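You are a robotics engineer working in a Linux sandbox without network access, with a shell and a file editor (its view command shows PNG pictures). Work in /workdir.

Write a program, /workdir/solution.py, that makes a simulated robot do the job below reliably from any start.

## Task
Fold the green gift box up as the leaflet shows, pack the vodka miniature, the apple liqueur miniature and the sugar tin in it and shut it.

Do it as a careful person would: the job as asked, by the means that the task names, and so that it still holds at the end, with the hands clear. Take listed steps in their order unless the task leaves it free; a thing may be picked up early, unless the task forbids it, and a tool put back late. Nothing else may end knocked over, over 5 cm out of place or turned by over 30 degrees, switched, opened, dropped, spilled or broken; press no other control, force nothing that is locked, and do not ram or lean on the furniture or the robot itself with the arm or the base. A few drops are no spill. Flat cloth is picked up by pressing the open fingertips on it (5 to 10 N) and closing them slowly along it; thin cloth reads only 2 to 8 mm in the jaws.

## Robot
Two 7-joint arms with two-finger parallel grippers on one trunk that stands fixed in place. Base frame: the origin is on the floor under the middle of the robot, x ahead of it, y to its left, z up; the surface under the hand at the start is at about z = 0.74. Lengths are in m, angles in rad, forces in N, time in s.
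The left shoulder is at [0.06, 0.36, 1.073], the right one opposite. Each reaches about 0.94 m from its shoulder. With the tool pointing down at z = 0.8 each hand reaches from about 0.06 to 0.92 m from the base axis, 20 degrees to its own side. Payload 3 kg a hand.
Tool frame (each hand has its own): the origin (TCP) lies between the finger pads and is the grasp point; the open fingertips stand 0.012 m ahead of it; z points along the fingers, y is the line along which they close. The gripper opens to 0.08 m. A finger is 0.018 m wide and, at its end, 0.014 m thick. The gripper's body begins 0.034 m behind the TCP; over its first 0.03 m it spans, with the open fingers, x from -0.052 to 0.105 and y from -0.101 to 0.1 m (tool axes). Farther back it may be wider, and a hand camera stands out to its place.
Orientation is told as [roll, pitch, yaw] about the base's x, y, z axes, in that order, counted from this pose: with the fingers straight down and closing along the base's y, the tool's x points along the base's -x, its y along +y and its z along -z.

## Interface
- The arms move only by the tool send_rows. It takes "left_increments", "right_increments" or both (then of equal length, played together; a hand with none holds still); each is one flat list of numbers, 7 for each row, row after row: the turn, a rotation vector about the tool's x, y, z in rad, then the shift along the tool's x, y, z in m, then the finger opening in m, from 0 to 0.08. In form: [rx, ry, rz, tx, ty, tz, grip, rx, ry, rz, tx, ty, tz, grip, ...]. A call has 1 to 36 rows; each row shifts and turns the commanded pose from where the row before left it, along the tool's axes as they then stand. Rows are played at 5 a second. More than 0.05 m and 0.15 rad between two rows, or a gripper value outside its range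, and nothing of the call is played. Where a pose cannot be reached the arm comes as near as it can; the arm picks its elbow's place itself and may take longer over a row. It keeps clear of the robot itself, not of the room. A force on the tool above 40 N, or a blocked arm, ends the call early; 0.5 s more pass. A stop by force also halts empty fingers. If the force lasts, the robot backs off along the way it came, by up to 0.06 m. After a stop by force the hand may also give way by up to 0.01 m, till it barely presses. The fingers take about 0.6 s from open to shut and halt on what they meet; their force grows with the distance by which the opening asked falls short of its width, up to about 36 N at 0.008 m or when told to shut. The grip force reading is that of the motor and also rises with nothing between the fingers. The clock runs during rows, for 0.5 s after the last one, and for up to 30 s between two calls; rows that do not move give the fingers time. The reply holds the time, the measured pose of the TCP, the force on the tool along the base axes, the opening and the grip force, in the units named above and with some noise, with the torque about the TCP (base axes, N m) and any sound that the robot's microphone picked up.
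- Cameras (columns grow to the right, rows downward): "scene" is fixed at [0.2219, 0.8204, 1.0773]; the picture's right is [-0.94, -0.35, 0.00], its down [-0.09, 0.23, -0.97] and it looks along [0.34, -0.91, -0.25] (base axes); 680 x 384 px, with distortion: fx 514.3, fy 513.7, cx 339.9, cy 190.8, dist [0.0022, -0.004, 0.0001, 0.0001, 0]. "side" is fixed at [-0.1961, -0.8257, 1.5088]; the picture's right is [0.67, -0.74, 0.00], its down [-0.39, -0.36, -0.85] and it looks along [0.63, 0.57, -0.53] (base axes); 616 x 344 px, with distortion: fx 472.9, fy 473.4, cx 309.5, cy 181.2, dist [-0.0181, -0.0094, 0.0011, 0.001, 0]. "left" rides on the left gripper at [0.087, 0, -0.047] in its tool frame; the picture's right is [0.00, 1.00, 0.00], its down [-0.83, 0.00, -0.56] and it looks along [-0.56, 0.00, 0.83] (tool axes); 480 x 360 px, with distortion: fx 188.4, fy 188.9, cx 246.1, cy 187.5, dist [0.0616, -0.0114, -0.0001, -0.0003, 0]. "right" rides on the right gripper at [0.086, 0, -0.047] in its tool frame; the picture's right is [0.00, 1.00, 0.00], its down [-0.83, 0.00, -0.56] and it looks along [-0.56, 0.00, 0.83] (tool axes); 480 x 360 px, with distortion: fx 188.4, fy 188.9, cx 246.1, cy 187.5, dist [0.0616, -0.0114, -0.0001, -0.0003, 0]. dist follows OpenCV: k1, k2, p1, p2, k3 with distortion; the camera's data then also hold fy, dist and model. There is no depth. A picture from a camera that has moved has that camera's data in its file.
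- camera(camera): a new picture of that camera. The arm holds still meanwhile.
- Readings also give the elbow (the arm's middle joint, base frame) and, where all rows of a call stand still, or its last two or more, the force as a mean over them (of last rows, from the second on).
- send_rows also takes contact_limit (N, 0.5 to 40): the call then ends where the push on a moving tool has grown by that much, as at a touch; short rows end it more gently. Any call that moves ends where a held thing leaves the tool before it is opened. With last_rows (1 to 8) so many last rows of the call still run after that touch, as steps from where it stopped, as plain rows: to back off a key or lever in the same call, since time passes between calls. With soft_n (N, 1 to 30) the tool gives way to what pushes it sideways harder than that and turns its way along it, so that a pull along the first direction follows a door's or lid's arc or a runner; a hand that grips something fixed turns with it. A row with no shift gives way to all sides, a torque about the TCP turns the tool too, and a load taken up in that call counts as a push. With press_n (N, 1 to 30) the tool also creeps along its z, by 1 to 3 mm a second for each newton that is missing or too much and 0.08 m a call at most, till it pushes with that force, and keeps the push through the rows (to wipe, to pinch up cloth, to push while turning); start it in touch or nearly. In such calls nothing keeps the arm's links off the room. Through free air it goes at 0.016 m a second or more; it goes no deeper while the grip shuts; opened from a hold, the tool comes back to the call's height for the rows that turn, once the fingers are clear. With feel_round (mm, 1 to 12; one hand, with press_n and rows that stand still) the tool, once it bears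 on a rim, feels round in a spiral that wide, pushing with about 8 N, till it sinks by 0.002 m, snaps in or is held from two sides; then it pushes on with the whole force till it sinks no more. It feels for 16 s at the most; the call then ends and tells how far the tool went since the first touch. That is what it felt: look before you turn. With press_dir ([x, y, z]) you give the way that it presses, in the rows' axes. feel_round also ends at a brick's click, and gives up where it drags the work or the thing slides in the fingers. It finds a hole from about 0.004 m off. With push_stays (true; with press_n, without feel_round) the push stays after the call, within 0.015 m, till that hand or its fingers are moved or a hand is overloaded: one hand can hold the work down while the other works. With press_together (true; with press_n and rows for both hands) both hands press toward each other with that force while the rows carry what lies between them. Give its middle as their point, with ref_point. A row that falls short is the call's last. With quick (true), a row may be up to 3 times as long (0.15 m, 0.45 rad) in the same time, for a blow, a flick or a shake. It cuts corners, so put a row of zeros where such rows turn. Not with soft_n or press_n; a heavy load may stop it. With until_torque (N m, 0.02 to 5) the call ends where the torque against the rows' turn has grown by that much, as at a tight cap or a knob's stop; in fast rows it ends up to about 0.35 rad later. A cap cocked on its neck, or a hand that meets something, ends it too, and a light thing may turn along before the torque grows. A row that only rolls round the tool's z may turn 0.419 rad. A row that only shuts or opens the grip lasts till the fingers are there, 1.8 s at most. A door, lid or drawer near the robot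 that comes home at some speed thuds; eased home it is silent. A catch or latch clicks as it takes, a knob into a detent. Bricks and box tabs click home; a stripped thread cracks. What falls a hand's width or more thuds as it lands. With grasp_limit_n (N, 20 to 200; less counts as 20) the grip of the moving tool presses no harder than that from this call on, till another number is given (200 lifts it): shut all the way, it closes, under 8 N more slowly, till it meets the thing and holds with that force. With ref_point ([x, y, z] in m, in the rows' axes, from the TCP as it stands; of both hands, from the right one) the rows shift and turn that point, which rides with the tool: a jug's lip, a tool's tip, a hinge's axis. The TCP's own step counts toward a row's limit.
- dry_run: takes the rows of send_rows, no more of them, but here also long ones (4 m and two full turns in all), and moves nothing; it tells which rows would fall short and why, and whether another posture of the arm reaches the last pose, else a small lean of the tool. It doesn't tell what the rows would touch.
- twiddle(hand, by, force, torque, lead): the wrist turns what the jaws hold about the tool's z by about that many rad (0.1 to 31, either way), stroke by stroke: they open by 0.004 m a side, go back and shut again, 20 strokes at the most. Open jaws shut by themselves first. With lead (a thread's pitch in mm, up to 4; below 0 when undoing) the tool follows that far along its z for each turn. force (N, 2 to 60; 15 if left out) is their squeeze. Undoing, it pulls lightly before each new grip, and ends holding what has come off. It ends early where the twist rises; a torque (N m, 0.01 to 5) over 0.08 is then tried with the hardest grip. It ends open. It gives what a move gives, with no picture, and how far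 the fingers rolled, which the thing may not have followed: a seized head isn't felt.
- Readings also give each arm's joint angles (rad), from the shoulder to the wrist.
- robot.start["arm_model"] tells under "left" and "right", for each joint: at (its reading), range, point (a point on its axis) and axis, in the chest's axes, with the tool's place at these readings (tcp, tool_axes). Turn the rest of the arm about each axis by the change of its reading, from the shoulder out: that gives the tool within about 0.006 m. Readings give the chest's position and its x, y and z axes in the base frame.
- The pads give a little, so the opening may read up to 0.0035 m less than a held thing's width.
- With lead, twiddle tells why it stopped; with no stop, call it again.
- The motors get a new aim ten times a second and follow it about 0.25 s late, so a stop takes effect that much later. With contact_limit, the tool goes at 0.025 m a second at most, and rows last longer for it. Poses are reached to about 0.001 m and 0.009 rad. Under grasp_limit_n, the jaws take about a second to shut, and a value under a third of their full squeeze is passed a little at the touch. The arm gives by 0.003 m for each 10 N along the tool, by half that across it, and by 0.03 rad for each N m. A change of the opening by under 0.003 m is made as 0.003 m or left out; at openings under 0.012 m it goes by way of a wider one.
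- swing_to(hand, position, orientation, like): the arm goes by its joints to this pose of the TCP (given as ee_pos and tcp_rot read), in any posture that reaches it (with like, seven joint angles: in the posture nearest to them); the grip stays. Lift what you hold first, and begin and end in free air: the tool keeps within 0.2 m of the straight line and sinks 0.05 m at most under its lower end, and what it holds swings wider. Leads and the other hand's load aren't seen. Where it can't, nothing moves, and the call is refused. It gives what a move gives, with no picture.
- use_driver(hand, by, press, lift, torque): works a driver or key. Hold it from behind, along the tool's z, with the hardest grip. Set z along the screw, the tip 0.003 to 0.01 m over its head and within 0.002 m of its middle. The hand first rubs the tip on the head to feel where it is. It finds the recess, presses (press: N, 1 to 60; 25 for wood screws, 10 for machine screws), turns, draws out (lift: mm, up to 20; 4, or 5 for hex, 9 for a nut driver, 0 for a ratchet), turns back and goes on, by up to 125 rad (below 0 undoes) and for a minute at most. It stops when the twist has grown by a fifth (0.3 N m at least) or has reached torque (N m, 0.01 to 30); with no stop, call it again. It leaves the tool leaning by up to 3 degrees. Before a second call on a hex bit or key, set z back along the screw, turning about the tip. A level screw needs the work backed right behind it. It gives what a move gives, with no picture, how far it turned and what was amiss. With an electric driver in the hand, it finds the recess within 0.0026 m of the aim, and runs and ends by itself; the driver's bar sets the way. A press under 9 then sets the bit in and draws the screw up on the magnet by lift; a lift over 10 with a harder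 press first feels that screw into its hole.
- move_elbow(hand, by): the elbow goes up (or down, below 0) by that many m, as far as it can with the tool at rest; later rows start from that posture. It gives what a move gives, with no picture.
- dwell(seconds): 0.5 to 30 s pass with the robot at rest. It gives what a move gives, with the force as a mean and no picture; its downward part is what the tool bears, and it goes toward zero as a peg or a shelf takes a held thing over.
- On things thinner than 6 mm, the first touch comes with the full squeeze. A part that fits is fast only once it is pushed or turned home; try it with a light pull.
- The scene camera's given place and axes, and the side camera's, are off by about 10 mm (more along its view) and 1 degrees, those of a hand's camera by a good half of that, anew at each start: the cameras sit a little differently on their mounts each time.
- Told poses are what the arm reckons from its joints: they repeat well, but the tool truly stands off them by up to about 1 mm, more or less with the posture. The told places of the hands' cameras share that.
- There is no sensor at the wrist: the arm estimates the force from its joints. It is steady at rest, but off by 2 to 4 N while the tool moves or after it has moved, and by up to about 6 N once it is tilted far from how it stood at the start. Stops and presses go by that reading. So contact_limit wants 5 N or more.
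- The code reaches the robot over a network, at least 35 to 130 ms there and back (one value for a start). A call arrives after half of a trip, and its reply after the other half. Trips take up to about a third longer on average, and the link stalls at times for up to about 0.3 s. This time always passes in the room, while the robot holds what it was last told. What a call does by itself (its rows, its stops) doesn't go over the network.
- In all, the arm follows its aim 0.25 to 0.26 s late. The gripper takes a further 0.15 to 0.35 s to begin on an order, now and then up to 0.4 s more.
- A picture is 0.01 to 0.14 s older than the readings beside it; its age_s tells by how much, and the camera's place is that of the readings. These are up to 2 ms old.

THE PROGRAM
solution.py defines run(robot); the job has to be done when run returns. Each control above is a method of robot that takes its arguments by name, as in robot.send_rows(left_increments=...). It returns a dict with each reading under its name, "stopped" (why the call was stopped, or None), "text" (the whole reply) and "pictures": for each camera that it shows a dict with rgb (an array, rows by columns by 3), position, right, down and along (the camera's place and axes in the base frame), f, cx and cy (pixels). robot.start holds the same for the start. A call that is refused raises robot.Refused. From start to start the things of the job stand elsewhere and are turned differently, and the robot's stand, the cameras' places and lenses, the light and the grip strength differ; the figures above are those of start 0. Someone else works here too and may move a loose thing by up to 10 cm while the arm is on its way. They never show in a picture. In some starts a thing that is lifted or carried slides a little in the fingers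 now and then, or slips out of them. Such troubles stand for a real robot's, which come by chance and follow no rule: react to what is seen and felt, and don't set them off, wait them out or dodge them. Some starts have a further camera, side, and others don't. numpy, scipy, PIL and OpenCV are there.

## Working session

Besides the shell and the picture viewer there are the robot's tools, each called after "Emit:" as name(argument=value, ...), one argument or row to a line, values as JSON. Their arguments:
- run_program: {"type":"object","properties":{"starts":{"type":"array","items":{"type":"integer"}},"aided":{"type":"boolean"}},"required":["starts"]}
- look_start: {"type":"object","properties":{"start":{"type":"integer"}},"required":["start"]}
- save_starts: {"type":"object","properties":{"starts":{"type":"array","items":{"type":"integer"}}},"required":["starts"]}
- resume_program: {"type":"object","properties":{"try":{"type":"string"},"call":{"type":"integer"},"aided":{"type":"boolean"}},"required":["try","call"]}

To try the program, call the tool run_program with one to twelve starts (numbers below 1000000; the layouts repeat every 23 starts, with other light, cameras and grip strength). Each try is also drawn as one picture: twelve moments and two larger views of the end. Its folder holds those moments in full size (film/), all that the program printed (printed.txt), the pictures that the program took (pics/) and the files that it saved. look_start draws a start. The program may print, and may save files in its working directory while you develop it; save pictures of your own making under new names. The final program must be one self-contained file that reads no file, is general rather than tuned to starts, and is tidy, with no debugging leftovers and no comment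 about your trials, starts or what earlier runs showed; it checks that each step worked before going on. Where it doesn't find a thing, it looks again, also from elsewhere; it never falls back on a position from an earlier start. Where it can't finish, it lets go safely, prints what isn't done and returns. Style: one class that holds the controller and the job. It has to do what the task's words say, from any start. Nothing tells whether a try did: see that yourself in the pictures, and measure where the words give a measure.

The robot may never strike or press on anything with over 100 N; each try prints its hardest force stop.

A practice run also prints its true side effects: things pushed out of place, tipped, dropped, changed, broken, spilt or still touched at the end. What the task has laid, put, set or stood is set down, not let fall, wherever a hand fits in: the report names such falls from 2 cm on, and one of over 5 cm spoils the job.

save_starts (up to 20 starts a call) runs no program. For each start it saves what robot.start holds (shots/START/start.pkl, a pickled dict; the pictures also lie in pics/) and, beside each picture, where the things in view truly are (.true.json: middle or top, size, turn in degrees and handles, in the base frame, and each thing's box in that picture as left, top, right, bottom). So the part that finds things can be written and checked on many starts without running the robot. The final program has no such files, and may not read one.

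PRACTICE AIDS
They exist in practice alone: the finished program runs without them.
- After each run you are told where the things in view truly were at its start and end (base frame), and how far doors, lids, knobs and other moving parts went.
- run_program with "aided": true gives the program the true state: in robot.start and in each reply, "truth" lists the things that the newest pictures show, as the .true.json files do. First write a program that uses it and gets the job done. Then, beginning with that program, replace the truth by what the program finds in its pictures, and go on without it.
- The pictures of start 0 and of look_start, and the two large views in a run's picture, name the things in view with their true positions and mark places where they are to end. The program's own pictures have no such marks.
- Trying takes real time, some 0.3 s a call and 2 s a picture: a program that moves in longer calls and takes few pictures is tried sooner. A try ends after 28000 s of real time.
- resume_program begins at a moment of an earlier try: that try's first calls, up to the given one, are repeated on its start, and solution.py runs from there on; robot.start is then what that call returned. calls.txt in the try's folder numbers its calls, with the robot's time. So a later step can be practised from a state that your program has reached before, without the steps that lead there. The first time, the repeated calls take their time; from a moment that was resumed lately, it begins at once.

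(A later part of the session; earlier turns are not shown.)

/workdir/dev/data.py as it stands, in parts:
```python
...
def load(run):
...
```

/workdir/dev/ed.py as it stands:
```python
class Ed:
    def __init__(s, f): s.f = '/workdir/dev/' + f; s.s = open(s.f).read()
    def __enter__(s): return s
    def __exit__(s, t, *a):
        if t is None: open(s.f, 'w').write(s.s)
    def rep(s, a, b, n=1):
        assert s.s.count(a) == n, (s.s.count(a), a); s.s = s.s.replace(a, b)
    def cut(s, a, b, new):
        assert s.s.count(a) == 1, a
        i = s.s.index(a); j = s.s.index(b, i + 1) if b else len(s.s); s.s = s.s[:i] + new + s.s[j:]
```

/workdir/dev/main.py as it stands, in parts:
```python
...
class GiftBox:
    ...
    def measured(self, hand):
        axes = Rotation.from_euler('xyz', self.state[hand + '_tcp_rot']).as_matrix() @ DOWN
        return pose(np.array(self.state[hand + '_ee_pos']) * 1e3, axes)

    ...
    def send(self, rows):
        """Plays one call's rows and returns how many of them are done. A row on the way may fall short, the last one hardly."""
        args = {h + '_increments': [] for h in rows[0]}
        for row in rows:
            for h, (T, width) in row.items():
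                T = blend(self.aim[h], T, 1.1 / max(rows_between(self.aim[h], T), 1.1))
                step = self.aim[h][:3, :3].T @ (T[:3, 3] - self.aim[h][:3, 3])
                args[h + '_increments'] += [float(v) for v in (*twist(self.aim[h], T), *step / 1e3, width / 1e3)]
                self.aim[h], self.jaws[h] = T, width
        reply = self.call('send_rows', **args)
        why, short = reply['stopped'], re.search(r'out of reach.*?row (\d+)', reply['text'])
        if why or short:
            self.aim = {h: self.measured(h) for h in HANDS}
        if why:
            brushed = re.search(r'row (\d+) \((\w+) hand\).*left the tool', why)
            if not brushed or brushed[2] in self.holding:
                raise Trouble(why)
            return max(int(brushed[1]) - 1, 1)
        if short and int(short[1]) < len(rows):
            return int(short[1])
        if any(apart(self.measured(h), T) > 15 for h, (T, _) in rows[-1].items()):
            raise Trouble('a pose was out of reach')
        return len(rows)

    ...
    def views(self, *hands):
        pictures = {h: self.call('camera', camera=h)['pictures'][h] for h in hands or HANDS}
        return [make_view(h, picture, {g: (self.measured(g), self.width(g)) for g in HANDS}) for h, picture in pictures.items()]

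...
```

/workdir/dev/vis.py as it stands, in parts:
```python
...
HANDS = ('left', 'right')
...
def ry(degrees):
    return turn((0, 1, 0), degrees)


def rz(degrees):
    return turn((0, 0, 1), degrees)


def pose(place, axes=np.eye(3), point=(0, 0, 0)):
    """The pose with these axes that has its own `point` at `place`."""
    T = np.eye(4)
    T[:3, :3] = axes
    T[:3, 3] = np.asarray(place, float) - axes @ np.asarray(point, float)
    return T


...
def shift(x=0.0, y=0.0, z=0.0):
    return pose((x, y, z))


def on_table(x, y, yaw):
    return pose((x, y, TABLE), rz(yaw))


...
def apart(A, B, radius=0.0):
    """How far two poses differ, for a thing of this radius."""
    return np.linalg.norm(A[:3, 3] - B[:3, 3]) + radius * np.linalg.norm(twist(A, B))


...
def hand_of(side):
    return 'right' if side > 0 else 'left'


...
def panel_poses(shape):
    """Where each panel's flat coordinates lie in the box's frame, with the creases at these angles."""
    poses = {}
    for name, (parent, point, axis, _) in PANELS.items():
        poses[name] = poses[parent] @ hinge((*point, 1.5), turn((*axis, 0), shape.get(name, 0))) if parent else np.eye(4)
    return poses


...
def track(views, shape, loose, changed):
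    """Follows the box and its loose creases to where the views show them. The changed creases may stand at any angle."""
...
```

Emit:
resume_program(
  try="070_start4",
  call=184,
  aided=true,
)

```text
start 4: the program ran to its end; ended at 496 s after 41 calls; force stops 0; side effects: none; picture: runs/072_start4/film.png
truly, at the start (base frame, m): green gift box middle [0.407, 0.105, 0.741], turned -87.0 degrees; vodka miniature middle [0.429, -0.182, 0.75], turned -177.0 degrees; green gift box inside top [0.411, 0.105, 0.743], turned -87.0 degrees; apple liqueur miniature middle [0.607, -0.109, 0.75], turned -50.0 degrees; sugar tin middle [0.519, 0.509, 0.749], turned 130.0 degrees; green gift box left inner wall middle [0.397, 0.309, 0.741], turned to 0.0 degrees (shut 90.0, open 0.0); green gift box left wall top middle [0.399, 0.274, 0.741], turned to 0.0 degrees (shut 90.0, open 0.0); green gift box left outer wall middle [0.4, 0.24, 0.741], turned to 0.0 degrees (shut 90.0, open 0.0); green gift box left back ear middle [0.492, 0.237, 0.741], turned to 0.0 degrees (shut 90.0, open 0.0); green gift box left front ear middle [0.309, 0.227, 0.741], turned to -0.0 degrees (shut 90.0, open 0.0); green gift box left lid wing middle [0.586, 0.23, 0.741], turned to 0.0 degrees (shut 90.0, open 0.0); green gift box right lid wing middle [0.598, -0.001, 0.741], turned to 0.0 degrees (shut 90.0, open 0.0); green gift box right back ear middle [0.505, -0.018, 0.741], turned to 0.0 degrees (shut 90.0, open 0.0); green gift box right inner wall middle [0.418, -0.099, 0.741], turned to 0.0 degrees (shut 90.0, open 0.0); green gift box back wall middle [0.5, 0.11, 0.741], turned to -0.0 degrees (shut 90.0, open 0.0); green gift box right wall top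 middle [0.416, -0.065, 0.741], turned to 0.0 degrees (shut 90.0, open 0.0)
truly, at the end (base frame, m): green gift box middle [0.466, 0.138, 0.741], turned -92.0 degrees; vodka miniature middle [0.429, -0.182, 0.75], turned -177.0 degrees; green gift box inside top [0.47, 0.138, 0.743], turned -92.0 degrees; apple liqueur miniature middle [0.607, -0.109, 0.75], turned -50.0 degrees; sugar tin middle [0.519, 0.509, 0.749], turned 130.0 degrees; green gift box left lid wing middle [0.533, 0.251, 0.865], turned to 0.2 degrees (shut 90.0, open 0.0); green gift box left wall top middle [0.469, 0.238, 0.805], turned to 79.2 degrees (shut 90.0, open 0.0); green gift box left outer wall middle [0.469, 0.241, 0.773], turned to 89.7 degrees (shut 90.0, open 0.0); green gift box left inner wall middle [0.469, 0.234, 0.775], turned to 100.0 degrees (shut 90.0, open 0.0); green gift box left front ear middle [0.435, 0.239, 0.772], turned to 89.6 degrees (shut 90.0, open 0.0); green gift box left back ear middle [0.503, 0.237, 0.772], turned to 89.6 degrees (shut 90.0, open 0.0); green gift box right lid wing middle [0.525, 0.02, 0.865], turned to 0.4 degrees (shut 90.0, open 0.0); green gift box right wall top middle [0.462, 0.038, 0.805], turned to 80.6 degrees (shut 90.0, open 0.0); green gift box lid middle [0.529, 0.136, 0.864], turned to -0.0 degrees (shut 90.0, open 0.0); green gift box right outer wall middle [0.462, 0.034, 0.773], turned to 89.6 degrees (shut 90.0, open 0.0); green gift box tuck flap middle [0.53, 0.136, 0.952], turned to 0.1 degrees (shut 90.0, open 0.0)
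truly, parts that move: green gift box left inner wall turns from 90 (shut) to 0 (open) degrees: 0 at the start, -1.1 to 119.5 on the way, 100 at the end; green gift box left wall top turns from 90 (shut) to 0 (open) degrees: 0 at the start, -1.7 to 98.8 on the way, 79.2 at the end; green gift box left outer wall turns from 90 (shut) to 0 (open) degrees: 0 at the start, -7.3 to 90.4 on the way, 89.7 at the end; green gift box left back ear turns from 90 (shut) to 0 (open) degrees: 0 at the start, 0 to 147.1 on the way, 89.6 at the end; green gift box left front ear turns from 90 (shut) to 0 (open) degrees: -0 at the start, -27.8 to 147.4 on the way, 89.6 at the end; green gift box left lid wing turns from 90 (shut) to 0 (open) degrees: 0 at the start, 0 to 0.2 on the way, 0.2 at the end; green gift box right lid wing turns from 90 (shut) to 0 (open) degrees: 0 at the start, 0 to 0.4 on the way, 0.4 at the end; green gift box right back ear turns from 90 (shut) to 0 (open) degrees: 0 at the start, 0 to 146.7 on the way, 89.5 at the end
clock: 405.7
left_ee_pos: [0.4925, 0.2514, 0.7816]
left_tcp_rot: [-0.014, -0.492, -0.361]
left_ft_force: [1.3, 1.0, 0.1]
left_torque: [0.15, 0.33, 0.04]
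left_grip_width: 0.0029
left_gripper_force: 41.0
left_joint angles: [-0.047, 0.504, 0.248, 2.735, 0.005, -0.565, -0.229]
left_elbow: [0.2839, 0.3501, 1.311]
right_ee_pos: [0.4414, -0.015, 0.8815]
right_tcp_rot: [0.0, 0.0, -0.105]
right_ft_force: [-1.2, -0.7, -0.1]
right_torque: [-0.15, -0.1, 0.06]
right_grip_width: 0.0299
right_gripper_force: 0.0
right_joint angles: [-0.567, 0.789, 1.314, 2.269, -1.018, 0.937, 1.515]
right_elbow: [0.304, -0.421, 1.2811]
left joints allow a turn about the tool's z of: [3.665, -2.269]
chest position: [0.0001, 0.0002, 1.073]
chest axes: [[1.0, 0.0, 0.0], [0.0, 1.0, 0.0], [0.0, 0.0, 1.0]]
```

```bash
cd /workdir; cut -c1-170 runs/072_start4/log.txt | grep -E "latch|^#18[5-8]"; python3 - <<'E'
import pickle
s=pickle.load(open('shots/0/start.pkl','rb'))
for j in s['arm_model']['left']['joints'] if 'joints' in s['arm_model']['left'] else s['arm_model']['left'].items(): print(j)
E
cat dev/fake.py | head -80; cat dev/dry.py
```

```text
#185  l [-112   23   42] w=2.9 F=[-1  1  0] r [159   0 142] w=29.9 F=[ 1 -1  0] 
#186 let_go l [-111   23   42] w=19.7 F=[0 0 1] r [159   0 142] w=29.9 F=[ 1 -1  0] 
#187  l [-151   -1  124] w=19.7 F=[-1 -2  1] r [159   0 142] w=29.9 F=[ 1 -2  0] 
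#188 close_left_side/watch/come_in l [-290   -1  169] w=19.7 F=[-1  1  0] r [159   0 142] w=29.9 F=[ 1 -2  0] 
#217 close_left_side/roll_side/latch_side l [-93   0  38] w=30.2 F=[2 1 4] r [ 70 -61  51] w=2.9 F=[ 0 -2  0] 
#218 close_left_side/roll_side/latch_side l [-97   1  40] w=11.0 F=[-8  1  8] r [ 72 -62  51] w=2.9 F=[ 6 -2  2] 
#219 close_left_side/roll_side/latch_side l [-99   1  40] w=9.0 F=[-2  4  9] r [ 71 -61  52] w=2.9 F=[ 2 -2  0] 
#220 close_left_side/roll_side/latch_side l [-99   0  38] w=12.2 F=[0 1 5] r [ 70 -62  51] w=2.9 F=[ 3 -2 -1]  heard: click, click
#221 roll_side/latch_side/let_go l [-99   1  39] w=39.7 F=[-1  1  2] r [ 70 -62  51] w=2.9 F=[ 1 -1  0] 
#222 roll_side/latch_side/let_go l [-99   0 102] w=39.7 F=[-1  0  1] r [ 70 -62  51] w=2.9 F=[ 0 -1 -1] 
#223 close_left_side/roll_side/latch_side l [-158    0  142] w=39.7 F=[-1  1  1] r [ 70 -61  51] w=2.9 F=[ 0 -2 -1] 
('at', [0.08936, 0.03927, 0.02845, 2.17468, -0.00157, 0.92817, 0.11903])
('range', [[-2.86234, 2.86234], [-1.72788, 1.72788], [-2.86234, 2.86234], [0.10472, 3.03687], [-2.86234, 2.86234], [-0.57596, 3.12414], [-3.64774, 2.07694]])
('point', [[0.06, 0.36, 0.0], [0.06, 0.36, 0.0], [0.0724, 0.3589, 0.3158], [0.1542, 0.3492, 0.3125], [0.5085, 0.3071, 0.1483], [0.5085, 0.3071, 0.1483], [0.5958, 0.2967, 0.0412]])
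('axis', [[0.0, 0.0, -1.0], [0.0893, 0.996, 0.0], [-0.0391, 0.0035, -0.9992], [0.1175, 0.9931, -0.0011], [-0.7946, 0.0947, 0.5996], [0.1185, 0.993, 0.0001], [0.0005, -0.0002, 1.0]])
('slides', [False, False, False, False, False, False, False])
('tcp', [0.5958, 0.2967, -0.0588])
('tool_axes', [[-1.0, -0.0003, 0.0005], [-0.0003, 1.0, 0.0002], [-0.0005, 0.0002, -1.0]])
"""Kinematic stand-in for the robot: reports reach errors and arm-arm distance."""
import re, os, sys, pickle, json, glob, importlib.util, io, contextlib
sys.path.insert(0, '/workdir/dev')
from geo import *
from lib0 import rpy_of, rv
class Fake:
    fake = True
    class Refused(Exception): pass
    def __init__(s, n):
        s.start = pickle.load(open(f'/workdir/shots/{n}/start.pkl', 'rb'))
        s.things = sum([json.load(open(f))['things'] for f in glob.glob(f'/workdir/shots/{n}/pics/*.true.json')], [])
        s.start['truth'] = s.things
        s.q = {h: np.array(s.start[h + '_joint angles']) for h in ('left', 'right')}
        s.T = {h: pose(s.start[h + '_ee_pos'], rot_of(s.start[h + '_tcp_rot'])) for h in s.q}
        s.w = {h: .08 for h in s.q}; s.t = 0; s.n = 0; s.log = []
    def rep(s):
        o = {'clock': round(s.t, 1), 'stopped': None, 'text': '', 'truth': s.things}
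        for h in s.q:
            o.update({h + '_ee_pos': s.T[h][:3, 3].copy(), h + '_tcp_rot': rpy_of(s.T[h][:3, :3]), h + '_ft_force': np.zeros(3), h + '_torque': np.zeros(3), h + '_grip_width': s.w[h], h + '_gripper_force': 0., h + '_joint angles': s.q[h], h + '_elbow': frames(h, s.q[h])[3][:3, 3]})
        return o
    def send_rows(s, left_increments=None, right_increments=None, **kw):
        rows = {h: np.reshape(v, (-1, 7)) for h, v in (('left', left_increments), ('right', right_increments)) if v is not None}
        s.n += 1; worst = 0; near = (999,); low = (999,); body = {}
        for i in range(len(next(iter(rows.values())))):
            for h, r in rows.items():
                r = r[i]; assert np.linalg.norm(r[:3]) <= .1501 and np.linalg.norm(r[3:6]) <= .05 and 0 <= r[6] <= .08, r
                s.T[h] = s.T[h] @ pose(r[3:6], rv(r[:3])); s.w[h] = r[6]
                s.q[h], e = ik(h, s.T[h], s.q[h]); worst = max(worst, e)
                if e > .002 and e == worst and os.environ.get('Q'): print(s.n, h, np.round(s.q[h], 2), (s.T[h][:3, 3] * 1e3).round(), s.T[h][:3, 2].round(1), round(e * 1e3))
            A = {h: arm_parts(h, s.q[h], s.w[h]) for h in s.q}
            for h in rows:
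                f = (s.T[h][:3, 3] - .207 * s.T[h][:3, 2]) * 1e3; r = np.hypot(f[0] - 60, f[1] - (360 if h == 'left' else -360))
                if 1010 < f[2] < 1180 and r < 295: body[h + ' shoulder'] = min(body.get(h + ' shoulder', 999), round(r))
                for u in (-.1, .1):
                    p = (s.T[h] @ (0, u, -.034, 1)) * 1e3
                    if p[2] < 830 and p[0] < 128: body[h + ' stand'] = min(body.get(h + ' stand', 999), round(p[0]))
            near = min(near, nearest(A['left'], A['right'])[0])
            low = min([low] + [(round(float(V[:, 2].min() - .74) * 1e3, 1), h, k) for h in A for k, V in A[h].items() if k[0] != 'f'])
            s.t += .2
        s.t += .6
        if body: s.log.append(f'body {body}')
        if worst > .002 or near[0] < 15 or low[0] < 15: s.log.append(f'call {s.n}: reach err {worst*1e3:.0f} near {near} low {low}')
        return s.rep()
    def camera(s, camera):
        s.n += 1; return {'pictures': {camera: s.start['pictures'].get(camera)}, 'truth': s.things}
    def move_elbow(s, hand, by):
        q = s.q[hand]; z0 = frames(hand, q)[3][2, 3]; sg = 1 if hand == 'left' else -1
        for _ in range(200):
            F = frames(hand, q)
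            if abs(F[3][2, 3] - z0) >= abs(by): break
            n = np.linalg.svd(jac(hand, F))[2][-1] * .02
            if (frames(hand, q + n)[3][1, 3] - F[3][1, 3]) * sg * by > 0: n = -n
            q, e = ik(hand, s.T[hand], q + n)
        s.q[hand] = q; s.n += 1; s.log.append(f'elbow {hand} {np.round(q,2)} {np.round(F[3][:3,3],2)}'); return s.rep()
    def swing_to(s, hand, position, orientation, like=None):
        s.T[hand] = pose(position, rot_of(orientation)); s.q[hand], e = ik(hand, s.T[hand], like, 100); s.n += 1
        if e > .002: s.log.append(f'swing {hand} err {e}')
        return s.rep()
    def dwell(s, seconds): s.n += 1; return s.rep()
if __name__ == '__main__':
    spec = importlib.util.spec_from_file_location('sol', '/workdir/solution.py'); m = importlib.util.module_from_spec(spec); spec.loader.exec_module(m)
    for n in sys.argv[1:]:
        f = Fake(int(n))
        out = io.StringIO()
        with contextlib.redirect_stdout(out): m.run(f)
        print(' '.join(f'{a}:{b}' for a, b in re.findall(r'== (\w+) done at call (\d+)', out.getvalue())))
        print(n, 'calls', f.n, 't %.0f' % f.t); print('\n'.join('   ' + l for l in [l for l in f.log if int((re.findall(r'call (\d+)', l) or [9999])[0]) >= int(os.environ.get('FROM', 0))][:20]))
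"""Kinematic dry run of vis.py + main.py with ideal vision: reach errors, arm-arm and arm-box distances."""
import re, sys, os, traceback, types; sys.path.insert(0,'/workdir/dev')
import numpy as np, fake, geo, rooms
m=types.ModuleType('m'); exec(open('/workdir/dev/vis.py').read()+open('/workdir/dev/main.py').read(),m.__dict__)
m.K=float(os.environ.get('K',1))
class Dry(m.GiftBox):
    def call(s,control,**a):
        k=len(s.robot.log); r=super().call(control,**a); s.clicks+=1
        w='/'.join([f.name for f in traceback.extract_stack() if f.name in m.GiftBox.__dict__ and f.name not in ('run','attempt','call','send','play','move')][-3:])
        if s.leaflet is not None:
            for h in m.HANDS:
                c=m.clearance(s.aim[h],s.jaws[h],m.moved(s.leaflet,m.TENT))
                if c<10: s.robot.log.append(f'leaflet {h} {c:.0f}')
        s.robot.log[k:]=[w+' '+l for l in s.robot.log[k:]]; return r
    def views(s,*h): return []
    def look(s,*c,views=None): return 0
    def spot(s,*a): return True
    def in_hand(s,hand,held): return held
    def pinch(s,hand,name,t=3): s.move(hand,jaws=t); s.holding[hand]=name
    def survey(s):
        r=rooms.room(s.n); s.shape,s.table,s.leaflet,s.gifts=dict(r['shape']),r['table'],r['leaflet'],dict(r['gifts']); s.overview(*m.LOOKOUTS[0]); s.overview(*m.LOOKOUTS[1])
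    def pry_front(s): super().pry_front(); s.shape['front']=28
    def set_down(s,hand,held,place,axes,lowest):
        name=s.holding[hand]; super().set_down(hand,held,place,axes,lowest); s.gifts[name]=m.on_table(*place[:2],m.yaw_of(m.pose((0,0,0),axes)@held))
    def pick(s,name,leaning=False):
        f,h,g=s.best_grip(name,leaning)
        if f>0 or leaning: s.robot.log.append(f'pick {name} leaning={leaning} fault {f:.0f} tilt {np.degrees(np.arccos(-g[2,2])):.0f}')
        return super().pick(name,leaning)
for n in sys.argv[1:] if __name__=="__main__" else []:
    f=fake.Fake(int(n)); d=Dry(f); d.n=int(n); d.run(); print(n,'calls',f.n,'t %.0f'%f.t,np.round([d.shape[k] for k in m.PLACE]),end='')
    seen={}
    for l in f.log:
        if ('roll_side' in l or 'latch_side' in l) and 'err 0' in l and "body', 'b" in l: continue
        k=l.split()[0].split('/')[-1]; g=re.search(r'err (\d+) near \((?:np.float64\()?([\d.]+).*low \(([-\d.]+)',l)
        if g: a=seen.setdefault(k,[0,99,99]); a[:]=max(a[0],int(g[1])),min(a[1],int(float(g[2]))),min(a[2],int(float(g[3])))
        else: seen[(k+' ' if 'body' in l else '')+l.split(' ',1)[1][:50].replace('body ','')]=''
    print('   ',*[f'{k}{v}' for k,v in seen.items()])
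```

```bash
cd /workdir
cd dev; python3 - <<'E'
from ed import Ed
with Ed('main.py') as e:
    e.rep('''        if why or short:
            self.aim = {h: self.measured(h) for h in HANDS}
''','''        for h in HANDS:  # an arm that stays further off its aim than its load explains goes on from where it is
            if why or short or apart(self.measured(h), self.aim[h], 100) > 5 + 0.7 * np.linalg.norm(self.state[h + '_ft_force']):
                self.aim[h] = self.measured(h)
''')
E
cd ..; cut -c1-200 runs/070_start11/printed.txt; awk '{n=substr($1,2)+0} n>=386 && n<=412' runs/070_start11/log.txt | cut -c1-520
```

```text
Could not raise the front wall: the front wall did not come up
  (call 44)
Could not fold the left ears in: the left back ear does not stay folded
  (call 169)
Could not bend the right wing: a pose was out of reach
  (call 407)
Could not bend the right wing: a pose was out of reach
  (call 443)
Could not bend the right wing: a pose was out of reach
  (call 480)
Could not bend the right wing: a pose was out of reach
  (call 517)
Could not bend the right wing: a pose was out of reach
  (call 554)
Could not bend the right wing: a pose was out of reach
  (call 592)
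ended at step 10, call 595, t=1140.9
#386 fold_wing/hold_tuck/come_in l [-30  66 301] w=49.8 F=[ 0 -1  1] r [226 -10 281] w=79.5 F=[ 1  0 -1] 
#388 LOOK fold_wing/hold_tuck/look 0.86 0.1s d=[-0.7 -0.4 -0.1]
#389 fold_wing/hold_tuck l [-30  65 226] w=49.8 F=[ 1 -1 -1] r [227  -9 280] w=79.5 F=[ 1  0 -1] 
#390 fold_wing/hold_tuck/pinch l [-30  65 226] w=2.9 F=[ 1 -1 -1] r [227  -9 281] w=79.5 F=[ 1  0 -1] 
#391 crease/overbend_wing/come_in l [-30  65 226] w=2.9 F=[ 1  0 -1] r [290 -10 280] w=79.5 F=[ 1 -2 -2] 
#392 overbend_wing/come_in/swing l [-30  65 226] w=2.9 F=[ 1  0 -1] r [290  80 178] w=79.5 F=[ 2 -1  1] 
#393 crease/overbend_wing/come_in l [-30  65 226] w=2.9 F=[ 1  0 -1] r [199  88 178] w=0.0 F=[ 3 -1 -1] 
#394 fold_wing/crease/overbend_wing l [-30  65 226] w=2.9 F=[ 1 -1 -1] r [129  88 137] w=0.0 F=[1 1 0] 
#395 fold_wing/crease/overbend_wing l [-30  65 226] w=2.9 F=[ 0 -2  0] r [140  58 140] w=0.0 F=[4 2 0]  right hand out of reach, approached as far as the arm can: row 5 (row 5: joint 6 at its end (1 is at the shoulder); short by 0.006 m and 0.017 rad)[[-1.35, 1.12, 1.78, 2.46, -1.11, 1.36, -0.52], [-0.48, 1.16, 1.19, 2.5, 0.09, -0.58, 0.23]]
#396 fold_wing/crease/overbend_wing l [-30  65 226] w=2.9 F=[ 0 -2  0] r [140  54 141] w=0.0 F=[ 3  4 -1]  right hand out of reach, approached as far as the arm can: row 1 (row 1: joint 6 at its end (1 is at the shoulder); short by 0.01 m and 0.0 rad)[[-1.35, 1.12, 1.78, 2.46, -1.11, 1.36, -0.52], [-0.48, 1.16, 1.19, 2.5, 0.09, -0.57, 0.23]]
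#397 fold_wing/crease/overbend_wing l [-30  65 226] w=3.0 F=[ 0 -1 -1] r [139  52 141] w=0.0 F=[4 3 0]  right hand out of reach, approached as far as the arm can: row 1 (row 1: joint 6 at its end (1 is at the shoulder); short by 0.015 m and 0.017 rad)[[-1.35, 1.12, 1.78, 2.46, -1.11, 1.36, -0.52], [-0.47, 1.14, 1.18, 2.51, 0.06, -0.57, 0.27]]
#398 fold_wing/crease/overbend_wing l [-30  65 226] w=3.0 F=[-1 -2  0] r [139  51 141] w=0.0 F=[4 3 0]  right hand out of reach, approached as far as the arm can: row 1 (row 1: joint 6 at its end (1 is at the shoulder); short by 0.022 m and 0.017 rad)[[-1.35, 1.12, 1.78, 2.46, -1.11, 1.36, -0.52], [-0.45, 1.1, 1.14, 2.51, -0.02, -0.57, 0.37]]
#399 fold_wing/crease/overbend_wing l [-30  65 225] w=3.0 F=[-1 -3  0] r [138  48 141] w=0.0 F=[ 4  3 -1]  right hand out of reach, approached as far as the arm can: row 1 (row 1: joint 6 at its end (1 is at the shoulder); short by 0.028 m and 0.017 rad)[[-1.35, 1.12, 1.78, 2.46, -1.11, 1.36, -0.52], [-0.43, 1.07, 1.11, 2.51, -0.07, -0.58, 0.44]]
#400 fold_wing/crease/overbend_wing l [-31  65 225] w=3.0 F=[-2 -2  0] r [136  46 141] w=0.0 F=[ 5  4 -3]  right hand out of reach, approached as far as the arm can: row 1 (row 1: joint 6 at its end (1 is at the shoulder); short by 0.033 m and 0.017 rad)[[-1.35, 1.12, 1.78, 2.46, -1.11, 1.36, -0.52], [-0.43, 1.07, 1.11, 2.51, -0.07, -0.58, 0.44]]
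#401 fold_wing/crease/overbend_wing l [-31  66 225] w=3.0 F=[-2 -2  0] r [134  45 141] w=0.0 F=[ 6  3 -4]  right hand out of reach, approached as far as the arm can: row 1 (row 1: joint 6 at its end (1 is at the shoulder); short by 0.039 m and 0.035 rad)[[-1.36, 1.12, 1.78, 2.46, -1.12, 1.36, -0.52], [-0.42, 1.07, 1.11, 2.51, -0.07, -0.58, 0.44]]
#402 fold_wing/crease/overbend_wing l [-31  66 226] w=2.9 F=[-1 -2  1] r [132  44 142] w=0.0 F=[ 5  3 -3]  right hand out of reach, approached as far as the arm can: row 1 (row 1: joint 6 at its end (1 is at the shoulder); short by 0.042 m and 0.035 rad)[[-1.36, 1.12, 1.78, 2.46, -1.12, 1.36, -0.52], [-0.42, 1.06, 1.12, 2.51, -0.06, -0.57, 0.44]]
#403 fold_wing/crease/overbend_wing l [-31  66 226] w=2.9 F=[-2 -2  1] r [130  42 142] w=0.0 F=[ 5  2 -3]  right hand out of reach, approached as far as the arm can: row 1 (row 1: joint 6 at its end (1 is at the shoulder); short by 0.044 m and 0.035 rad)[[-1.36, 1.12, 1.78, 2.46, -1.12, 1.36, -0.52], [-0.41, 1.06, 1.12, 2.51, -0.05, -0.57, 0.44]]
#404 fold_wing/crease/overbend_wing l [-31  66 226] w=2.9 F=[-2 -1  1] r [127  41 143] w=0.0 F=[ 4  2 -3]  right hand out of reach, approached as far as the arm can: row 1 (row 1: joint 6 at its end (1 is at the shoulder); short by 0.047 m and 0.035 rad)[[-1.36, 1.12, 1.78, 2.46, -1.12, 1.36, -0.52], [-0.4, 1.06, 1.12, 2.5, -0.05, -0.58, 0.45]]
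#405 fold_wing/crease/overbend_wing l [-31  66 226] w=2.9 F=[-2 -1  2] r [123  40 143] w=0.0 F=[ 5  1 -3]  right hand out of reach, approached as far as the arm can: row 1 (row 1: joint 6 at its end (1 is at the shoulder); short by 0.044 m and 0.035 rad)[[-1.36, 1.12, 1.78, 2.47, -1.12, 1.35, -0.51], [-0.39, 1.05, 1.11, 2.5, -0.07, -0.57, 0.47]]
#406 fold_wing/crease/overbend_wing l [-31  66 226] w=2.9 F=[-1  0  2] r [118  38 144] w=0.0 F=[ 4  1 -4]  right hand out of reach, approached as far as the arm can: row 1 (row 1: joint 6 at its end (1 is at the shoulder); short by 0.042 m and 0.052 rad)[[-1.36, 1.12, 1.78, 2.47, -1.12, 1.35, -0.51], [-0.37, 1.05, 1.11, 2.49, -0.06, -0.57, 0.48]]
#407 fold_wing/crease/overbend_wing l [-31  65 226] w=2.9 F=[-2 -1  1] r [115  37 144] w=0.0 F=[ 4  1 -3]  right hand out of reach, approached as far as the arm can: row 1 (row 1: joint 6 at its end (1 is at the shoulder); short by 0.039 m and 0.052 rad)[[-1.36, 1.12, 1.78, 2.47, -1.12, 1.35, -0.51], [-0.36, 1.05, 1.11, 2.48, -0.06, -0.58, 0.48]]
#408 back_off/back_off l [-30  65 226] w=2.9 F=[2 0 0] r [165  27 175] w=0.0 F=[1 0 0] 
#409 back_off/back_off/let_go l [-30  65 226] w=22.7 F=[2 0 0] r [165  27 175] w=0.0 F=[1 0 0] 
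#410 back_off/back_off l [-30  66 286] w=22.7 F=[1 0 0] r [165  27 175] w=0.0 F=[1 0 0] 
#411 fold_wing/watch/come_in l [-290   66  285] w=22.7 F=[3 0 0] r [165  27 175] w=0.0 F=[2 0 0] 
#412 watch/come_in/swing l [-290  -11  170] w=22.7 F=[ 0 -1 -2] r [165  26 175] w=0.0 F=[ 2 -1 -1] 
```

```bash
cd /workdir; python3 dev/plan.py 11 >/dev/null; cat dev/plan.py | head -40; python3 dev/dry.py 0 1 2 3 4 5 6 7 8 9 10 11 12 13 14 15 16 17 18 19 20 21 22 2>&1 | grep calls | cut -c1-330
```

```text
import sys; sys.path.insert(0,'/workdir/dev')
from vis import *
import rooms
from tools import mont
ims=[]
for n in map(int,sys.argv[1:]):
    r=rooms.room(n); s=r['shape']; B=on_table(s['x'],s['y'],s['yaw']); hub=np.array([*(B@HUB)[:2,3],s['yaw']])
    route,way=plan_route(hub,r['table'],r['leaflet'],r['gifts']); im=np.full((550,700,3),255,'u1')
    px=lambda P: np.int32(np.c_[400-P[:,1]/2,540-P[:,0]/2])
    for T,c in ((B,(160,200,160)),(on_table(*route[-1])@inverse(HUB),(0,120,0))):
        for o in outlines_of({}): cv2.polylines(im,[px(moved(T,o))],True,c)
    for p in px(np.r_[moved(r['leaflet'],TENT_FOOT),STAND]): cv2.circle(im,tuple(p),2,(0,0,200),-1)
    cv2.polylines(im,[px(moved(r['table'],[(700,0,0),(0,0,0),(0,1300,0)]))],False,(0,0,0))
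    for k,T in r['gifts'].items(): cv2.polylines(im,[cv2.convexHull(px(moved(T,GIFTS[k].form.solid)))],True,(200,0,0))
    for p in px(np.array(list(SHOULDERS.values()))): cv2.circle(im,tuple(p),142,(150,150,150)); cv2.circle(im,tuple(p),45,(0,0,0))
    print(n,route.round().tolist(),way,'leaflet',r['leaflet'][:2,3].round(),round(yaw_of(r['leaflet']))); ims.append(im)
mont(ims,'/workdir/v/m.png',2,650)
0 calls 311 t 645 [518. 112. -93.]    sugar tin leaning=True fault 0 tilt 0
1 calls 285 t 595 [470.  30. -90.]    pry_front[0, 11, 40]
2 calls 286 t 601 [470.  -2. -87.]    pry_front[0, 11, 40]
3 calls 324 t 662 [446.  58. -87.]    sugar tin leaning=True fault 0 tilt 0 pry_front[0, 11, 40] overbend_front_ear {'left shoulder': 295} vodka miniature leaning=True fault 0 tilt 20
4 calls 285 t 598 [454. 142. -93.]   
5 calls 286 t 601 [494. 168. -87.]   
6 calls 285 t 595 [510.  -0. -90.]    pry_front[0, 11, 40]
7 calls 286 t 599 [470.  88. -87.]   
8 calls 286 t 600 [438.  40. -90.]    pry_front[0, 11, 40]
9 calls 286 t 598 [438. 102. -93.]    pry_front[0, 11, 40]
10 calls 317 t 652 [470. 108. -87.]    sugar tin leaning=True fault 0 tilt 0
11 calls 294 t 617 [390. 202. -93.]    pry_front {'right stand': 125} pry_front {'right stand': 126} overbend_front {'right stand': 121} hold_front {'left shoulder': 293} hover {'left shoulder': 294} overbend_front_ear {'left shoulder': 295}
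12 calls 285 t 597 [462.  30. -90.]    pry_front[0, 11, 40]
13 calls 280 t 588 [520.  38. -85.]    pry_front[0, 11, 40]
14 calls 286 t 598 [462.  -0. -90.]    pry_front[0, 11, 40]
15 calls 286 t 601 [470. 110. -90.]   
16 calls 285 t 598 [462. 100. -90.]   
17 calls 285 t 599 [422. 122. -93.]    pry_front[0, 11, 40] overbend_front_ear {'left shoulder': 294}
18 calls 285 t 596 [502.  60. -90.]    pry_front[0, 11, 40]
19 calls 297 t 625 [446. 142. -93.]   
20 calls 328 t 687 [478.  38. -87.]    sugar tin leaning=True fault 0 tilt 0 pry_front[0, 11, 40]
21 calls 300 t 629 [470.  10. -90.]    pry_front[0, 11, 40] vodka miniature leaning=True fault 0 tilt 14
22 calls 285 t 597 [454.  62. -93.]    pry_front[0, 11, 40]
```

```bash
cd /workdir; python3 - <<'E'
import pickle, glob, numpy as np
np.set_printoptions(precision=2, suppress=True)
for r in sorted(glob.glob('runs/069*')+glob.glob('runs/070*')):
    f=open(r+'/views.pkl','rb'); seen=set()
    while True:
        try: v=pickle.load(f)
        except EOFError: break
        if v['by'].endswith('fold_wing/crease/look') and v['tag'] not in seen:
            seen.add(v['tag']); h='right' if 'right' in v['tag'] else 'left'
            print(r[5:], h, np.round([v['shape'][k] for k in ('x','y','yaw')]), np.array(v['state'][h+'_joint angles']))
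E
sed -n 1,200p dev/geo.py | grep -n "def ik" -A16
```

```text
069_start0 right [534. 110. -90.] [-1.02  0.73  1.37  2.38  1.14  0.26 -0.72]
069_start0 left [536. 109. -89.] [-0.91  0.24  0.66  2.35  1.16  1.03 -0.84]
069_start20 right [475.  49. -86.] [-1.24  0.43  1.4   2.5   1.24  0.62 -0.82]
069_start20 left [474.  49. -86.] [-0.74 -0.05  0.59  2.65  1.45  1.05 -0.95]
069_start22 right [449.  61. -88.] [-1.4   0.4   1.59  2.6   1.4   0.57 -0.9 ]
069_start22 left [450.  61. -88.] [-0.79 -0.07  0.59  2.66  1.39  1.11 -0.96]
069_start3 right [474.  64. -85.] [-1.17  0.42  1.36  2.48  1.26  0.61 -0.83]
069_start3 left [473.  63. -85.] [-0.75 -0.06  0.56  2.66  1.43  1.07 -0.95]
069_start5 right [504. 168. -86.] [-0.88  0.77  1.37  2.34  1.16  0.2  -0.72]
069_start5 left [505. 166. -86.] [-1.01  0.13  0.59  2.45  1.15  1.13 -0.91]
070_start1 right [485.  28. -89.] [-1.36  0.43  1.46  2.54  1.24  0.6  -0.82]
070_start1 left [484.  28. -89.] [-0.75  0.03  0.67  2.57  1.43  1.01 -0.93]
070_start17 right [430. 107. -88.] [-1.3   1.1   1.28  2.73 -0.75 -0.03  0.71]
070_start17 left [430. 107. -88.] [-0.87 -0.08  0.52  2.68  1.27  1.19 -0.99]
070_start2 right [475.  -2. -86.] [-0.74  0.11  0.72  2.49  1.36  0.99 -0.9 ]
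070_start2 left [475.  -4. -86.] [-1.22 -0.13  1.22  2.65  1.62  1.06 -0.94]
070_start21 right [484.   7. -88.] [-1.41  0.45  1.45  2.53  1.16  0.63 -0.8 ]
070_start21 left [482.   8. -88.] [-1.18  0.03  1.15  2.58  1.47  0.97 -0.92]
070_start6 right [512.  -4. -86.] [-1.11  0.37  1.13  2.39  1.14  0.79 -0.78]
070_start6 left [511.  -5. -86.] [-1.44  0.42  1.49  2.55  1.33  0.58 -0.86]
28:def ik(h, T, r=None, n=30):
29-    r = HOME.copy() if r is None else np.array(r, float)
30-    for _ in range(n):
31-        F = frames(h, r); e = np.r_[T[:3, 3] - F[7][:3, 3], logR(T[:3, :3] @ F[7][:3, :3].T)]
32-        if np.abs(e).max() < 1e-4: break
33-        J = jac(h, F); free = np.ones(7)
34-        for _k in range(3):
35-            Jf = J * free; d = Jf.T @ np.linalg.solve(Jf @ Jf.T + 1e-4 * np.eye(6), e)
36-            d *= min(1, 0.3 / np.abs(d).max()); bad = ((r + d < LO) | (r + d > HI)) & (free > 0)
37-            if not bad.any(): break
38-            free[bad] = 0
39-        r = np.clip(r + d, LO, HI)
40-    return r, float(np.linalg.norm(e[:3]) + 0.1 * np.linalg.norm(e[3:]))
41-def track(h, T, r=None):
42-    r = HOME.copy() if r is None else r; A = frames(h, r)[7]
43-    k = int(max(np.linalg.norm(T[:3, 3] - A[:3, 3]) / .04, np.linalg.norm(logR(A[:3, :3].T @ T[:3, :3])) / .15)) + 1
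44-    for i in range(k): r, e = ik(h, lerp(A, T, (i + 1) / k), r)
```

```bash
cd /workdir/dev; python3 - <<'E'
import sys; sys.argv=['x']
import dry, geo, numpy as np
m=dry.m
np.set_printoptions(precision=2, suppress=True)
def M(T): T=T.copy(); T[:3,3]/=1e3; return T
for place in ((409,205,-95),(430,107,-88),(534,110,-90),(475,-4,-86),(440,40,-100),(440,40,-78)):
  B=m.on_table(*place); shape=dict(back=88,front=90)
  for side in (1,-1):
    hand=m.hand_of(side); axes=m.rz(-side*15)@m.ry(side*60)@m.ALONG
    def at(angle):
        p=m.panel_poses({**shape,hand+' wing':angle})[hand+' wing']@m.shift(side*128,192)
        return m.pose(p[:3,3]-p[:3,2]*(np.abs(p[:3,2]@axes[:,:2])@(9,14)),axes,(0,0,12))
    for like in ([0,0,0,2.3,0,.65,0],[-.7,.1,.5,2.5,1.5,.9,-.9]):
        q,e=geo.ik(hand,M(B@m.pose((side*290,80,178),axes)),like,100); q0=q; qs=[];es=[]
        for T in [at(a) for a in range(-25,160,10)]+[m.shift(x=side*110,z=60)@at(65)]:
            q,e=geo.track(hand,M(B@T),q); qs.append(q); es.append(e)
        qs=np.array(qs); mar=np.minimum(qs-geo.LO,geo.HI-qs).min(0)
        print(place,hand[0],q0,'margin',mar[3:],'err',round(max(es)*1e3))
E
```

```text
(409, 205, -95) r [ 0.31  0.04  0.13  2.61  2.04  0.74 -1.06] margin [0.42 0.29 1.05 2.31] err 0
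(409, 205, -95) r [-0.39  0.05  0.84  2.61  2.03  0.71 -1.08] margin [0.41 0.18 0.93 2.  ] err 0
(409, 205, -95) l [-0.31  0.31 -0.29  2.22  1.    1.43 -1.04] margin [0.37 1.47 1.66 2.5 ] err 0
(409, 205, -95) l [-0.89  0.31  0.31  2.23  0.87  1.3  -0.96] margin [0.37 1.51 1.59 2.51] err 0
(430, 107, -88) r [ 0.08  0.12  0.06  2.5   1.59  0.94 -0.96] margin [0.42 0.72 1.21 2.49] err 0
(430, 107, -88) r [-0.53  0.15  0.67  2.5   1.55  0.86 -0.96] margin [0.42 0.73 1.03 2.34] err 0
(430, 107, -88) l [-0.18  0.14 -0.25  2.48  1.2   1.22 -1.01] margin [0.33 1.07 1.49 2.49] err 0
(430, 107, -88) l [-0.82  0.14  0.39  2.49  1.15  1.14 -0.98] margin [0.33 1.1  1.42 2.48] err 0
(534, 110, -90) r [-0.04  0.32  0.17  2.22  1.51  0.89 -0.85] margin [0.7  0.94 1.13 2.63] err 0
(534, 110, -90) r [-0.48  0.39  0.64  2.22  1.4   0.75 -0.83] margin [0.7  1.01 0.93 2.53] err 0
(534, 110, -90) l [-0.27  0.38 -0.08  2.11  1.2   1.23 -0.88] margin [0.66 1.26 1.47 2.63] err 0
(534, 110, -90) l [-0.74  0.41  0.42  2.13  1.06  1.09 -0.82] margin [0.66 1.36 1.31 2.64] err 0
(475, -4, -86) r [-0.12  0.25 -0.01  2.31  1.31  1.11 -0.91] margin [0.56 1.06 1.37 2.58] err 0
(475, -4, -86) r [-0.65  0.29  0.53  2.32  1.21  0.99 -0.88] margin [0.55 1.14 1.2  2.55] err 0
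(475, -4, -86) l [-0.06  0.13 -0.07  2.5   1.46  1.03 -0.96] margin [0.4  0.83 1.31 2.51] err 0
(475, -4, -86) l [-0.66  0.14  0.54  2.5   1.42  0.96 -0.96] margin [0.4  0.86 1.16 2.43] err 0
(440, 40, -100) r [ 0.1  -0.06 -0.13  2.74  1.67  0.92 -1.03] margin [0.2  0.5  1.26 2.4 ] err 0
(440, 40, -100) r [-0.63 -0.08  0.6   2.74  1.69  0.97 -1.03] margin [0.18 0.48 1.13 2.24] err 0
(440, 40, -100) l [-0.16  0.29 -0.05  2.26  1.18  1.22 -0.93] margin [0.53 1.21 1.47 2.57] err 0
(440, 40, -100) l [-0.68  0.32  0.49  2.27  1.07  1.09 -0.88] margin [0.53 1.28 1.32 2.57] err 0
(440, 40, -78) r [-0.08  0.3   0.06  2.25  1.27  1.11 -0.89] margin [0.61 1.13 1.36 2.6 ] err 0
(440, 40, -78) r [-0.57  0.35  0.58  2.26  1.15  0.98 -0.84] margin [0.61 1.22 1.17 2.58] err 0
(440, 40, -78) l [-0.01 -0.07 -0.27  2.75  1.47  1.01 -1.03] margin [0.15 0.64 1.35 2.42] err 0
(440, 40, -78) l [-0.76 -0.08  0.47  2.75  1.49  1.06 -1.04] margin [0.14 0.65 1.27 2.36] err 0
```

```bash
cd /workdir; grep -v come_in runs/070_start11/log.txt | awk '{n=substr($1,2)+0} (n>=32 && n<=68) || (n>=128 && n<=170)' | cut -c1-200
```

```text
#32 LOOK raise_front/watch/look 0.79 0.5s d=[ 0.1 -2.4 -0.1]
#33 raise_front/pry_front/hover l [-129   86   83] w=80.0 F=[ 2 -1 -1] r [  40 -167   68] w=43.5 F=[0 0 0] 
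#35 LOOK pry_front/hover/look 0.78 0.1s d=[-0.3 -2.   0.2]
#36 raise_front/pry_front l [-130   87   21] w=80.0 F=[1 1 0] r [ -30 -168   17] w=43.5 F=[-1 -1 -1] 
#37 raise_front/pry_front l [-130   83   12] w=80.0 F=[ 0 -1  9] r [ -30 -168   17] w=43.5 F=[-1 -1  0] 
#38 raise_front/pry_front l [-130   84   12] w=79.8 F=[0 0 9] r [ -30 -158   14] w=43.0 F=[ 0 -4 -1] 
#39 raise_front/pry_front l [-130   84   12] w=79.7 F=[0 2 9] r [ -30 -125   65] w=43.5 F=[ 1  1 -2] 
#40 raise_front/pry_front/wait l [-130   84   12] w=79.7 F=[0 2 9] r [ -30 -125   65] w=43.5 F=[ 1  1 -2] 
#41 raise_front/pry_front l [-130   84   12] w=79.7 F=[0 2 9] r [ -30 -175   68] w=43.5 F=[ 1  0 -1] 
#42 raise_front/pry_front/stand_back l [-225  -10  170] w=80.0 F=[ 3  0 -2] r [225  -9 169] w=43.5 F=[ 0  0 -1] 
#44 LOOK raise_front/look 0.80 0.4s d=[ 0.3 -2.7 -0. ]
#45 back_off/back_off l [-227  -10  170] w=80.0 F=[ 3 -1 -1] r [242 -17 227] w=43.5 F=[ 2  0 -2] 
#46 back_off/back_off/let_go l [-227  -10  170] w=80.0 F=[ 3 -1 -1] r [242 -17 227] w=43.5 F=[ 2  0 -2] 
#47 back_off/back_off l [-245   -9  227] w=80.0 F=[ 1  0 -1] r [242 -17 227] w=43.5 F=[ 2  0 -2] 
#55 LOOK raise_front/watch/look 0.80 0.4s d=[ 0.3 -3.1 -0.1]
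#56 raise_front/pry_front/hover l [-131   87   83] w=80.0 F=[0 0 0] r [  35 -168   68] w=43.5 F=[-1  0  1] 
#58 LOOK pry_front/hover/look 0.75 0.1s d=[-0.3 -2.7  0.3]
#59 raise_front/pry_front l [-130   87   21] w=80.0 F=[ 0 -1  0] r [ -35 -167   17] w=43.5 F=[1 0 0] 
#60 raise_front/pry_front l [-130   83   13] w=80.0 F=[ 0 -2  9] r [ -35 -168   18] w=43.5 F=[1 0 0] 
#61 raise_front/pry_front l [-131   84   13] w=79.7 F=[-1  1  7] r [ -34 -158   13] w=43.0 F=[ 2 -4 -1] 
#62 raise_front/pry_front l [-131   85   13] w=79.8 F=[-1  2  8] r [ -35 -126   65] w=43.5 F=[ 0  0 -1] 
#63 raise_front/pry_front/wait l [-131   85   13] w=79.8 F=[0 2 8] r [ -35 -126   65] w=43.5 F=[ 0  0 -1] 
#64 raise_front/pry_front l [-131   84   13] w=79.7 F=[0 2 8] r [ -35 -176   68] w=43.5 F=[0 0 0] 
#65 raise_front/pry_front/stand_back l [-225  -10  170] w=80.0 F=[ 1  0 -1] r [225 -10 170] w=43.5 F=[ 0  0 -1] 
#67 LOOK raise_front/look 0.78 0.4s d=[-0.2 -2.5 -0.1]
#68 raise_front/crease/overbend_front l [-43 193  23] w=80.0 F=[2 0 0] r [  40 -167   28] w=43.5 F=[-2  0 -1] 
#129 LOOK fold_ears/watch/look 0.83 0.8s d=[ 0.5 -2.5  0. ] lfe=-12.9-0.8 lbe=1.2+0.5 rfe=94.3-7.9 rbe=85.2+6.0 rt=7.4+4.9 ri=4.7-4.7
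#130 fold_ears/hold_front l [-228   -9  170] w=80.0 F=[ 1 -1 -1] r [225 -61 160] w=80.0 F=[0 1 0] 
#131 fold_ears/hold_front/hover l [-228   -9  170] w=80.0 F=[2 0 0] r [ 25 -62 125] w=40.0 F=[-1  2  0] 
#133 LOOK hold_front/hover/look 0.71 0.1s d=[ 0.3 -2.5 -0. ] rfe=94.3-7.9 rbe=85.2+5.5 rt=7.4+6.3 ri=4.7-4.7
#134 fold_ears/hold_front l [-227   -9  170] w=80.0 F=[ 3 -1  0] r [ 25 -62  51] w=40.0 F=[ 1  1 -1] 
#135 fold_ears/hold_front/pinch l [-228   -9  170] w=80.0 F=[ 3 -1  0] r [ 25 -61  51] w=2.9 F=[ 1  1 -1] 
#137 LOOK fold_ears/look 0.73 0.1s d=[-0.1 -2.8  0. ] rfe=94.3-8.7 rbe=85.2+5.0 rt=7.4+6.3 ri=4.7-4.7
#138 crease/overbend_back_ear/get_under l [-196   88  117] w=0.0 F=[-1 -2 -2] r [ 25 -62 131] w=2.9 F=[-1  0  0] 
#139 crease/overbend_back_ear/get_under l [-163   88   29] w=0.0 F=[-3  0  0] r [ 25 -63 131] w=2.9 F=[ 1 -1  0] 
#140 crease/overbend_back_ear/get_under l [-162   88   29] w=0.0 F=[ 0  0 -1] r [ 25 -62  51] w=2.9 F=[ 0  0 -1] 
#141 fold_ears/crease/overbend_back_ear l [-76  88  35] w=0.0 F=[ 0 -1  1] r [ 25 -62  51] w=2.9 F=[ 0  0 -2] 
#142 crease/overbend_back_ear/wait l [-76  88  35] w=0.0 F=[0 0 1] r [ 25 -62  51] w=2.9 F=[ 0  1 -2] 
#143 fold_ears/crease/overbend_back_ear l [-225  -10  171] w=0.0 F=[ 1 -1 -1] r [ 25 -62  51] w=2.9 F=[0 2 0] 
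#145 LOOK fold_ears/crease/look 0.77 0.6s d=[-0.3 -2.8 -0.1] rfe=94.2-9.4 rbe=85.2+4.3 rt=7.3+6.4 ri=4.7-4.7
#146 crease/overbend_back_ear/get_under l [-196   88  117] w=0.0 F=[ 0 -1 -1] r [ 26 -62 130] w=2.9 F=[ 0  0 -2] 
#147 crease/overbend_back_ear/get_under l [-162   88   29] w=0.0 F=[ 0 -1  0] r [ 26 -62 130] w=2.9 F=[ 0  0 -3] 
#148 crease/overbend_back_ear/get_under l [-162   88   29] w=0.0 F=[ 1 -2  0] r [ 25 -62  51] w=2.9 F=[ 2  0 -1] 
#149 fold_ears/crease/overbend_back_ear l [-75  88  35] w=0.0 F=[-1  0  1] r [ 26 -62  51] w=2.9 F=[2 0 0] 
#150 crease/overbend_back_ear/wait l [-76  88  35] w=0.0 F=[-1  0  1] r [ 25 -62  51] w=2.9 F=[ 2  0 -1] 
#151 fold_ears/crease/overbend_back_ear l [-225  -10  169] w=0.0 F=[ 2  0 -1] r [ 25 -62  51] w=2.9 F=[ 2  0 -1] 
#153 LOOK fold_ears/crease/look 0.72 0.6s d=[-0.4 -2.5 -0. ] rfe=94.2-9.5 rbe=85.2+3.8 rt=7.3+6.4 ri=4.7-4.7
#154 crease/overbend_back_ear/get_under l [-195   88  116] w=0.0 F=[ 0 -1  0] r [ 26 -61 130] w=2.9 F=[ 1  1 -3] 
#155 crease/overbend_back_ear/get_under l [-162   87   29] w=0.0 F=[ 0  1 -1] r [ 26 -61 130] w=2.9 F=[ 1  0 -4] 
#156 crease/overbend_back_ear/get_under l [-162   87   28] w=0.0 F=[ 0  1 -2] r [ 26 -62  51] w=2.9 F=[1 3 0] 
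#157 fold_ears/crease/overbend_back_ear l [-75  88  35] w=0.0 F=[-1  0  1] r [ 26 -62  51] w=2.9 F=[1 3 0] 
#158 crease/overbend_back_ear/wait l [-75  88  35] w=0.0 F=[-1  0  1] r [ 26 -62  51] w=2.9 F=[1 2 0] 
#159 fold_ears/crease/overbend_back_ear l [-225  -10  169] w=0.0 F=[ 1  1 -1] r [ 26 -62  51] w=2.9 F=[1 2 0] 
#161 LOOK fold_ears/crease/look 0.74 0.5s d=[-0.4 -2.8 -0.1] rfe=94.2-9.3 rbe=85.2+2.6 rt=7.3+6.4 ri=4.7-4.7
#162 crease/overbend_back_ear/get_under l [-195   88  116] w=0.0 F=[ 1 -1 -1] r [ 26 -62 130] w=2.9 F=[ 1 -1 -1] 
#163 crease/overbend_back_ear/get_under l [-162   88   28] w=0.0 F=[ 0 -1  0] r [ 26 -62 130] w=2.9 F=[ 1  0 -2] 
#164 crease/overbend_back_ear/get_under l [-162   88   28] w=0.0 F=[ 0 -1 -1] r [ 26 -62  51] w=2.9 F=[0 1 0] 
#165 fold_ears/crease/overbend_back_ear l [-75  87  34] w=0.0 F=[1 0 0] r [ 26 -62  51] w=2.9 F=[ 1  1 -1] 
#166 crease/overbend_back_ear/wait l [-75  87  34] w=0.0 F=[1 0 0] r [ 26 -62  51] w=2.9 F=[ 1  1 -1] 
#167 fold_ears/crease/overbend_back_ear l [-224  -11  169] w=0.0 F=[ 1  1 -1] r [ 26 -62  51] w=2.9 F=[1 1 0] 
#169 LOOK fold_ears/crease/look 0.75 0.5s d=[-0.3 -3.  -0.1] rfe=94.2-9.3 rt=7.3+6.4 ri=4.7-4.7
#170 back_off/back_off/let_go l [-224  -11  169] w=0.0 F=[ 1  1 -1] r [ 26 -62  50] w=22.7 F=[ 1  0 -1] 
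```

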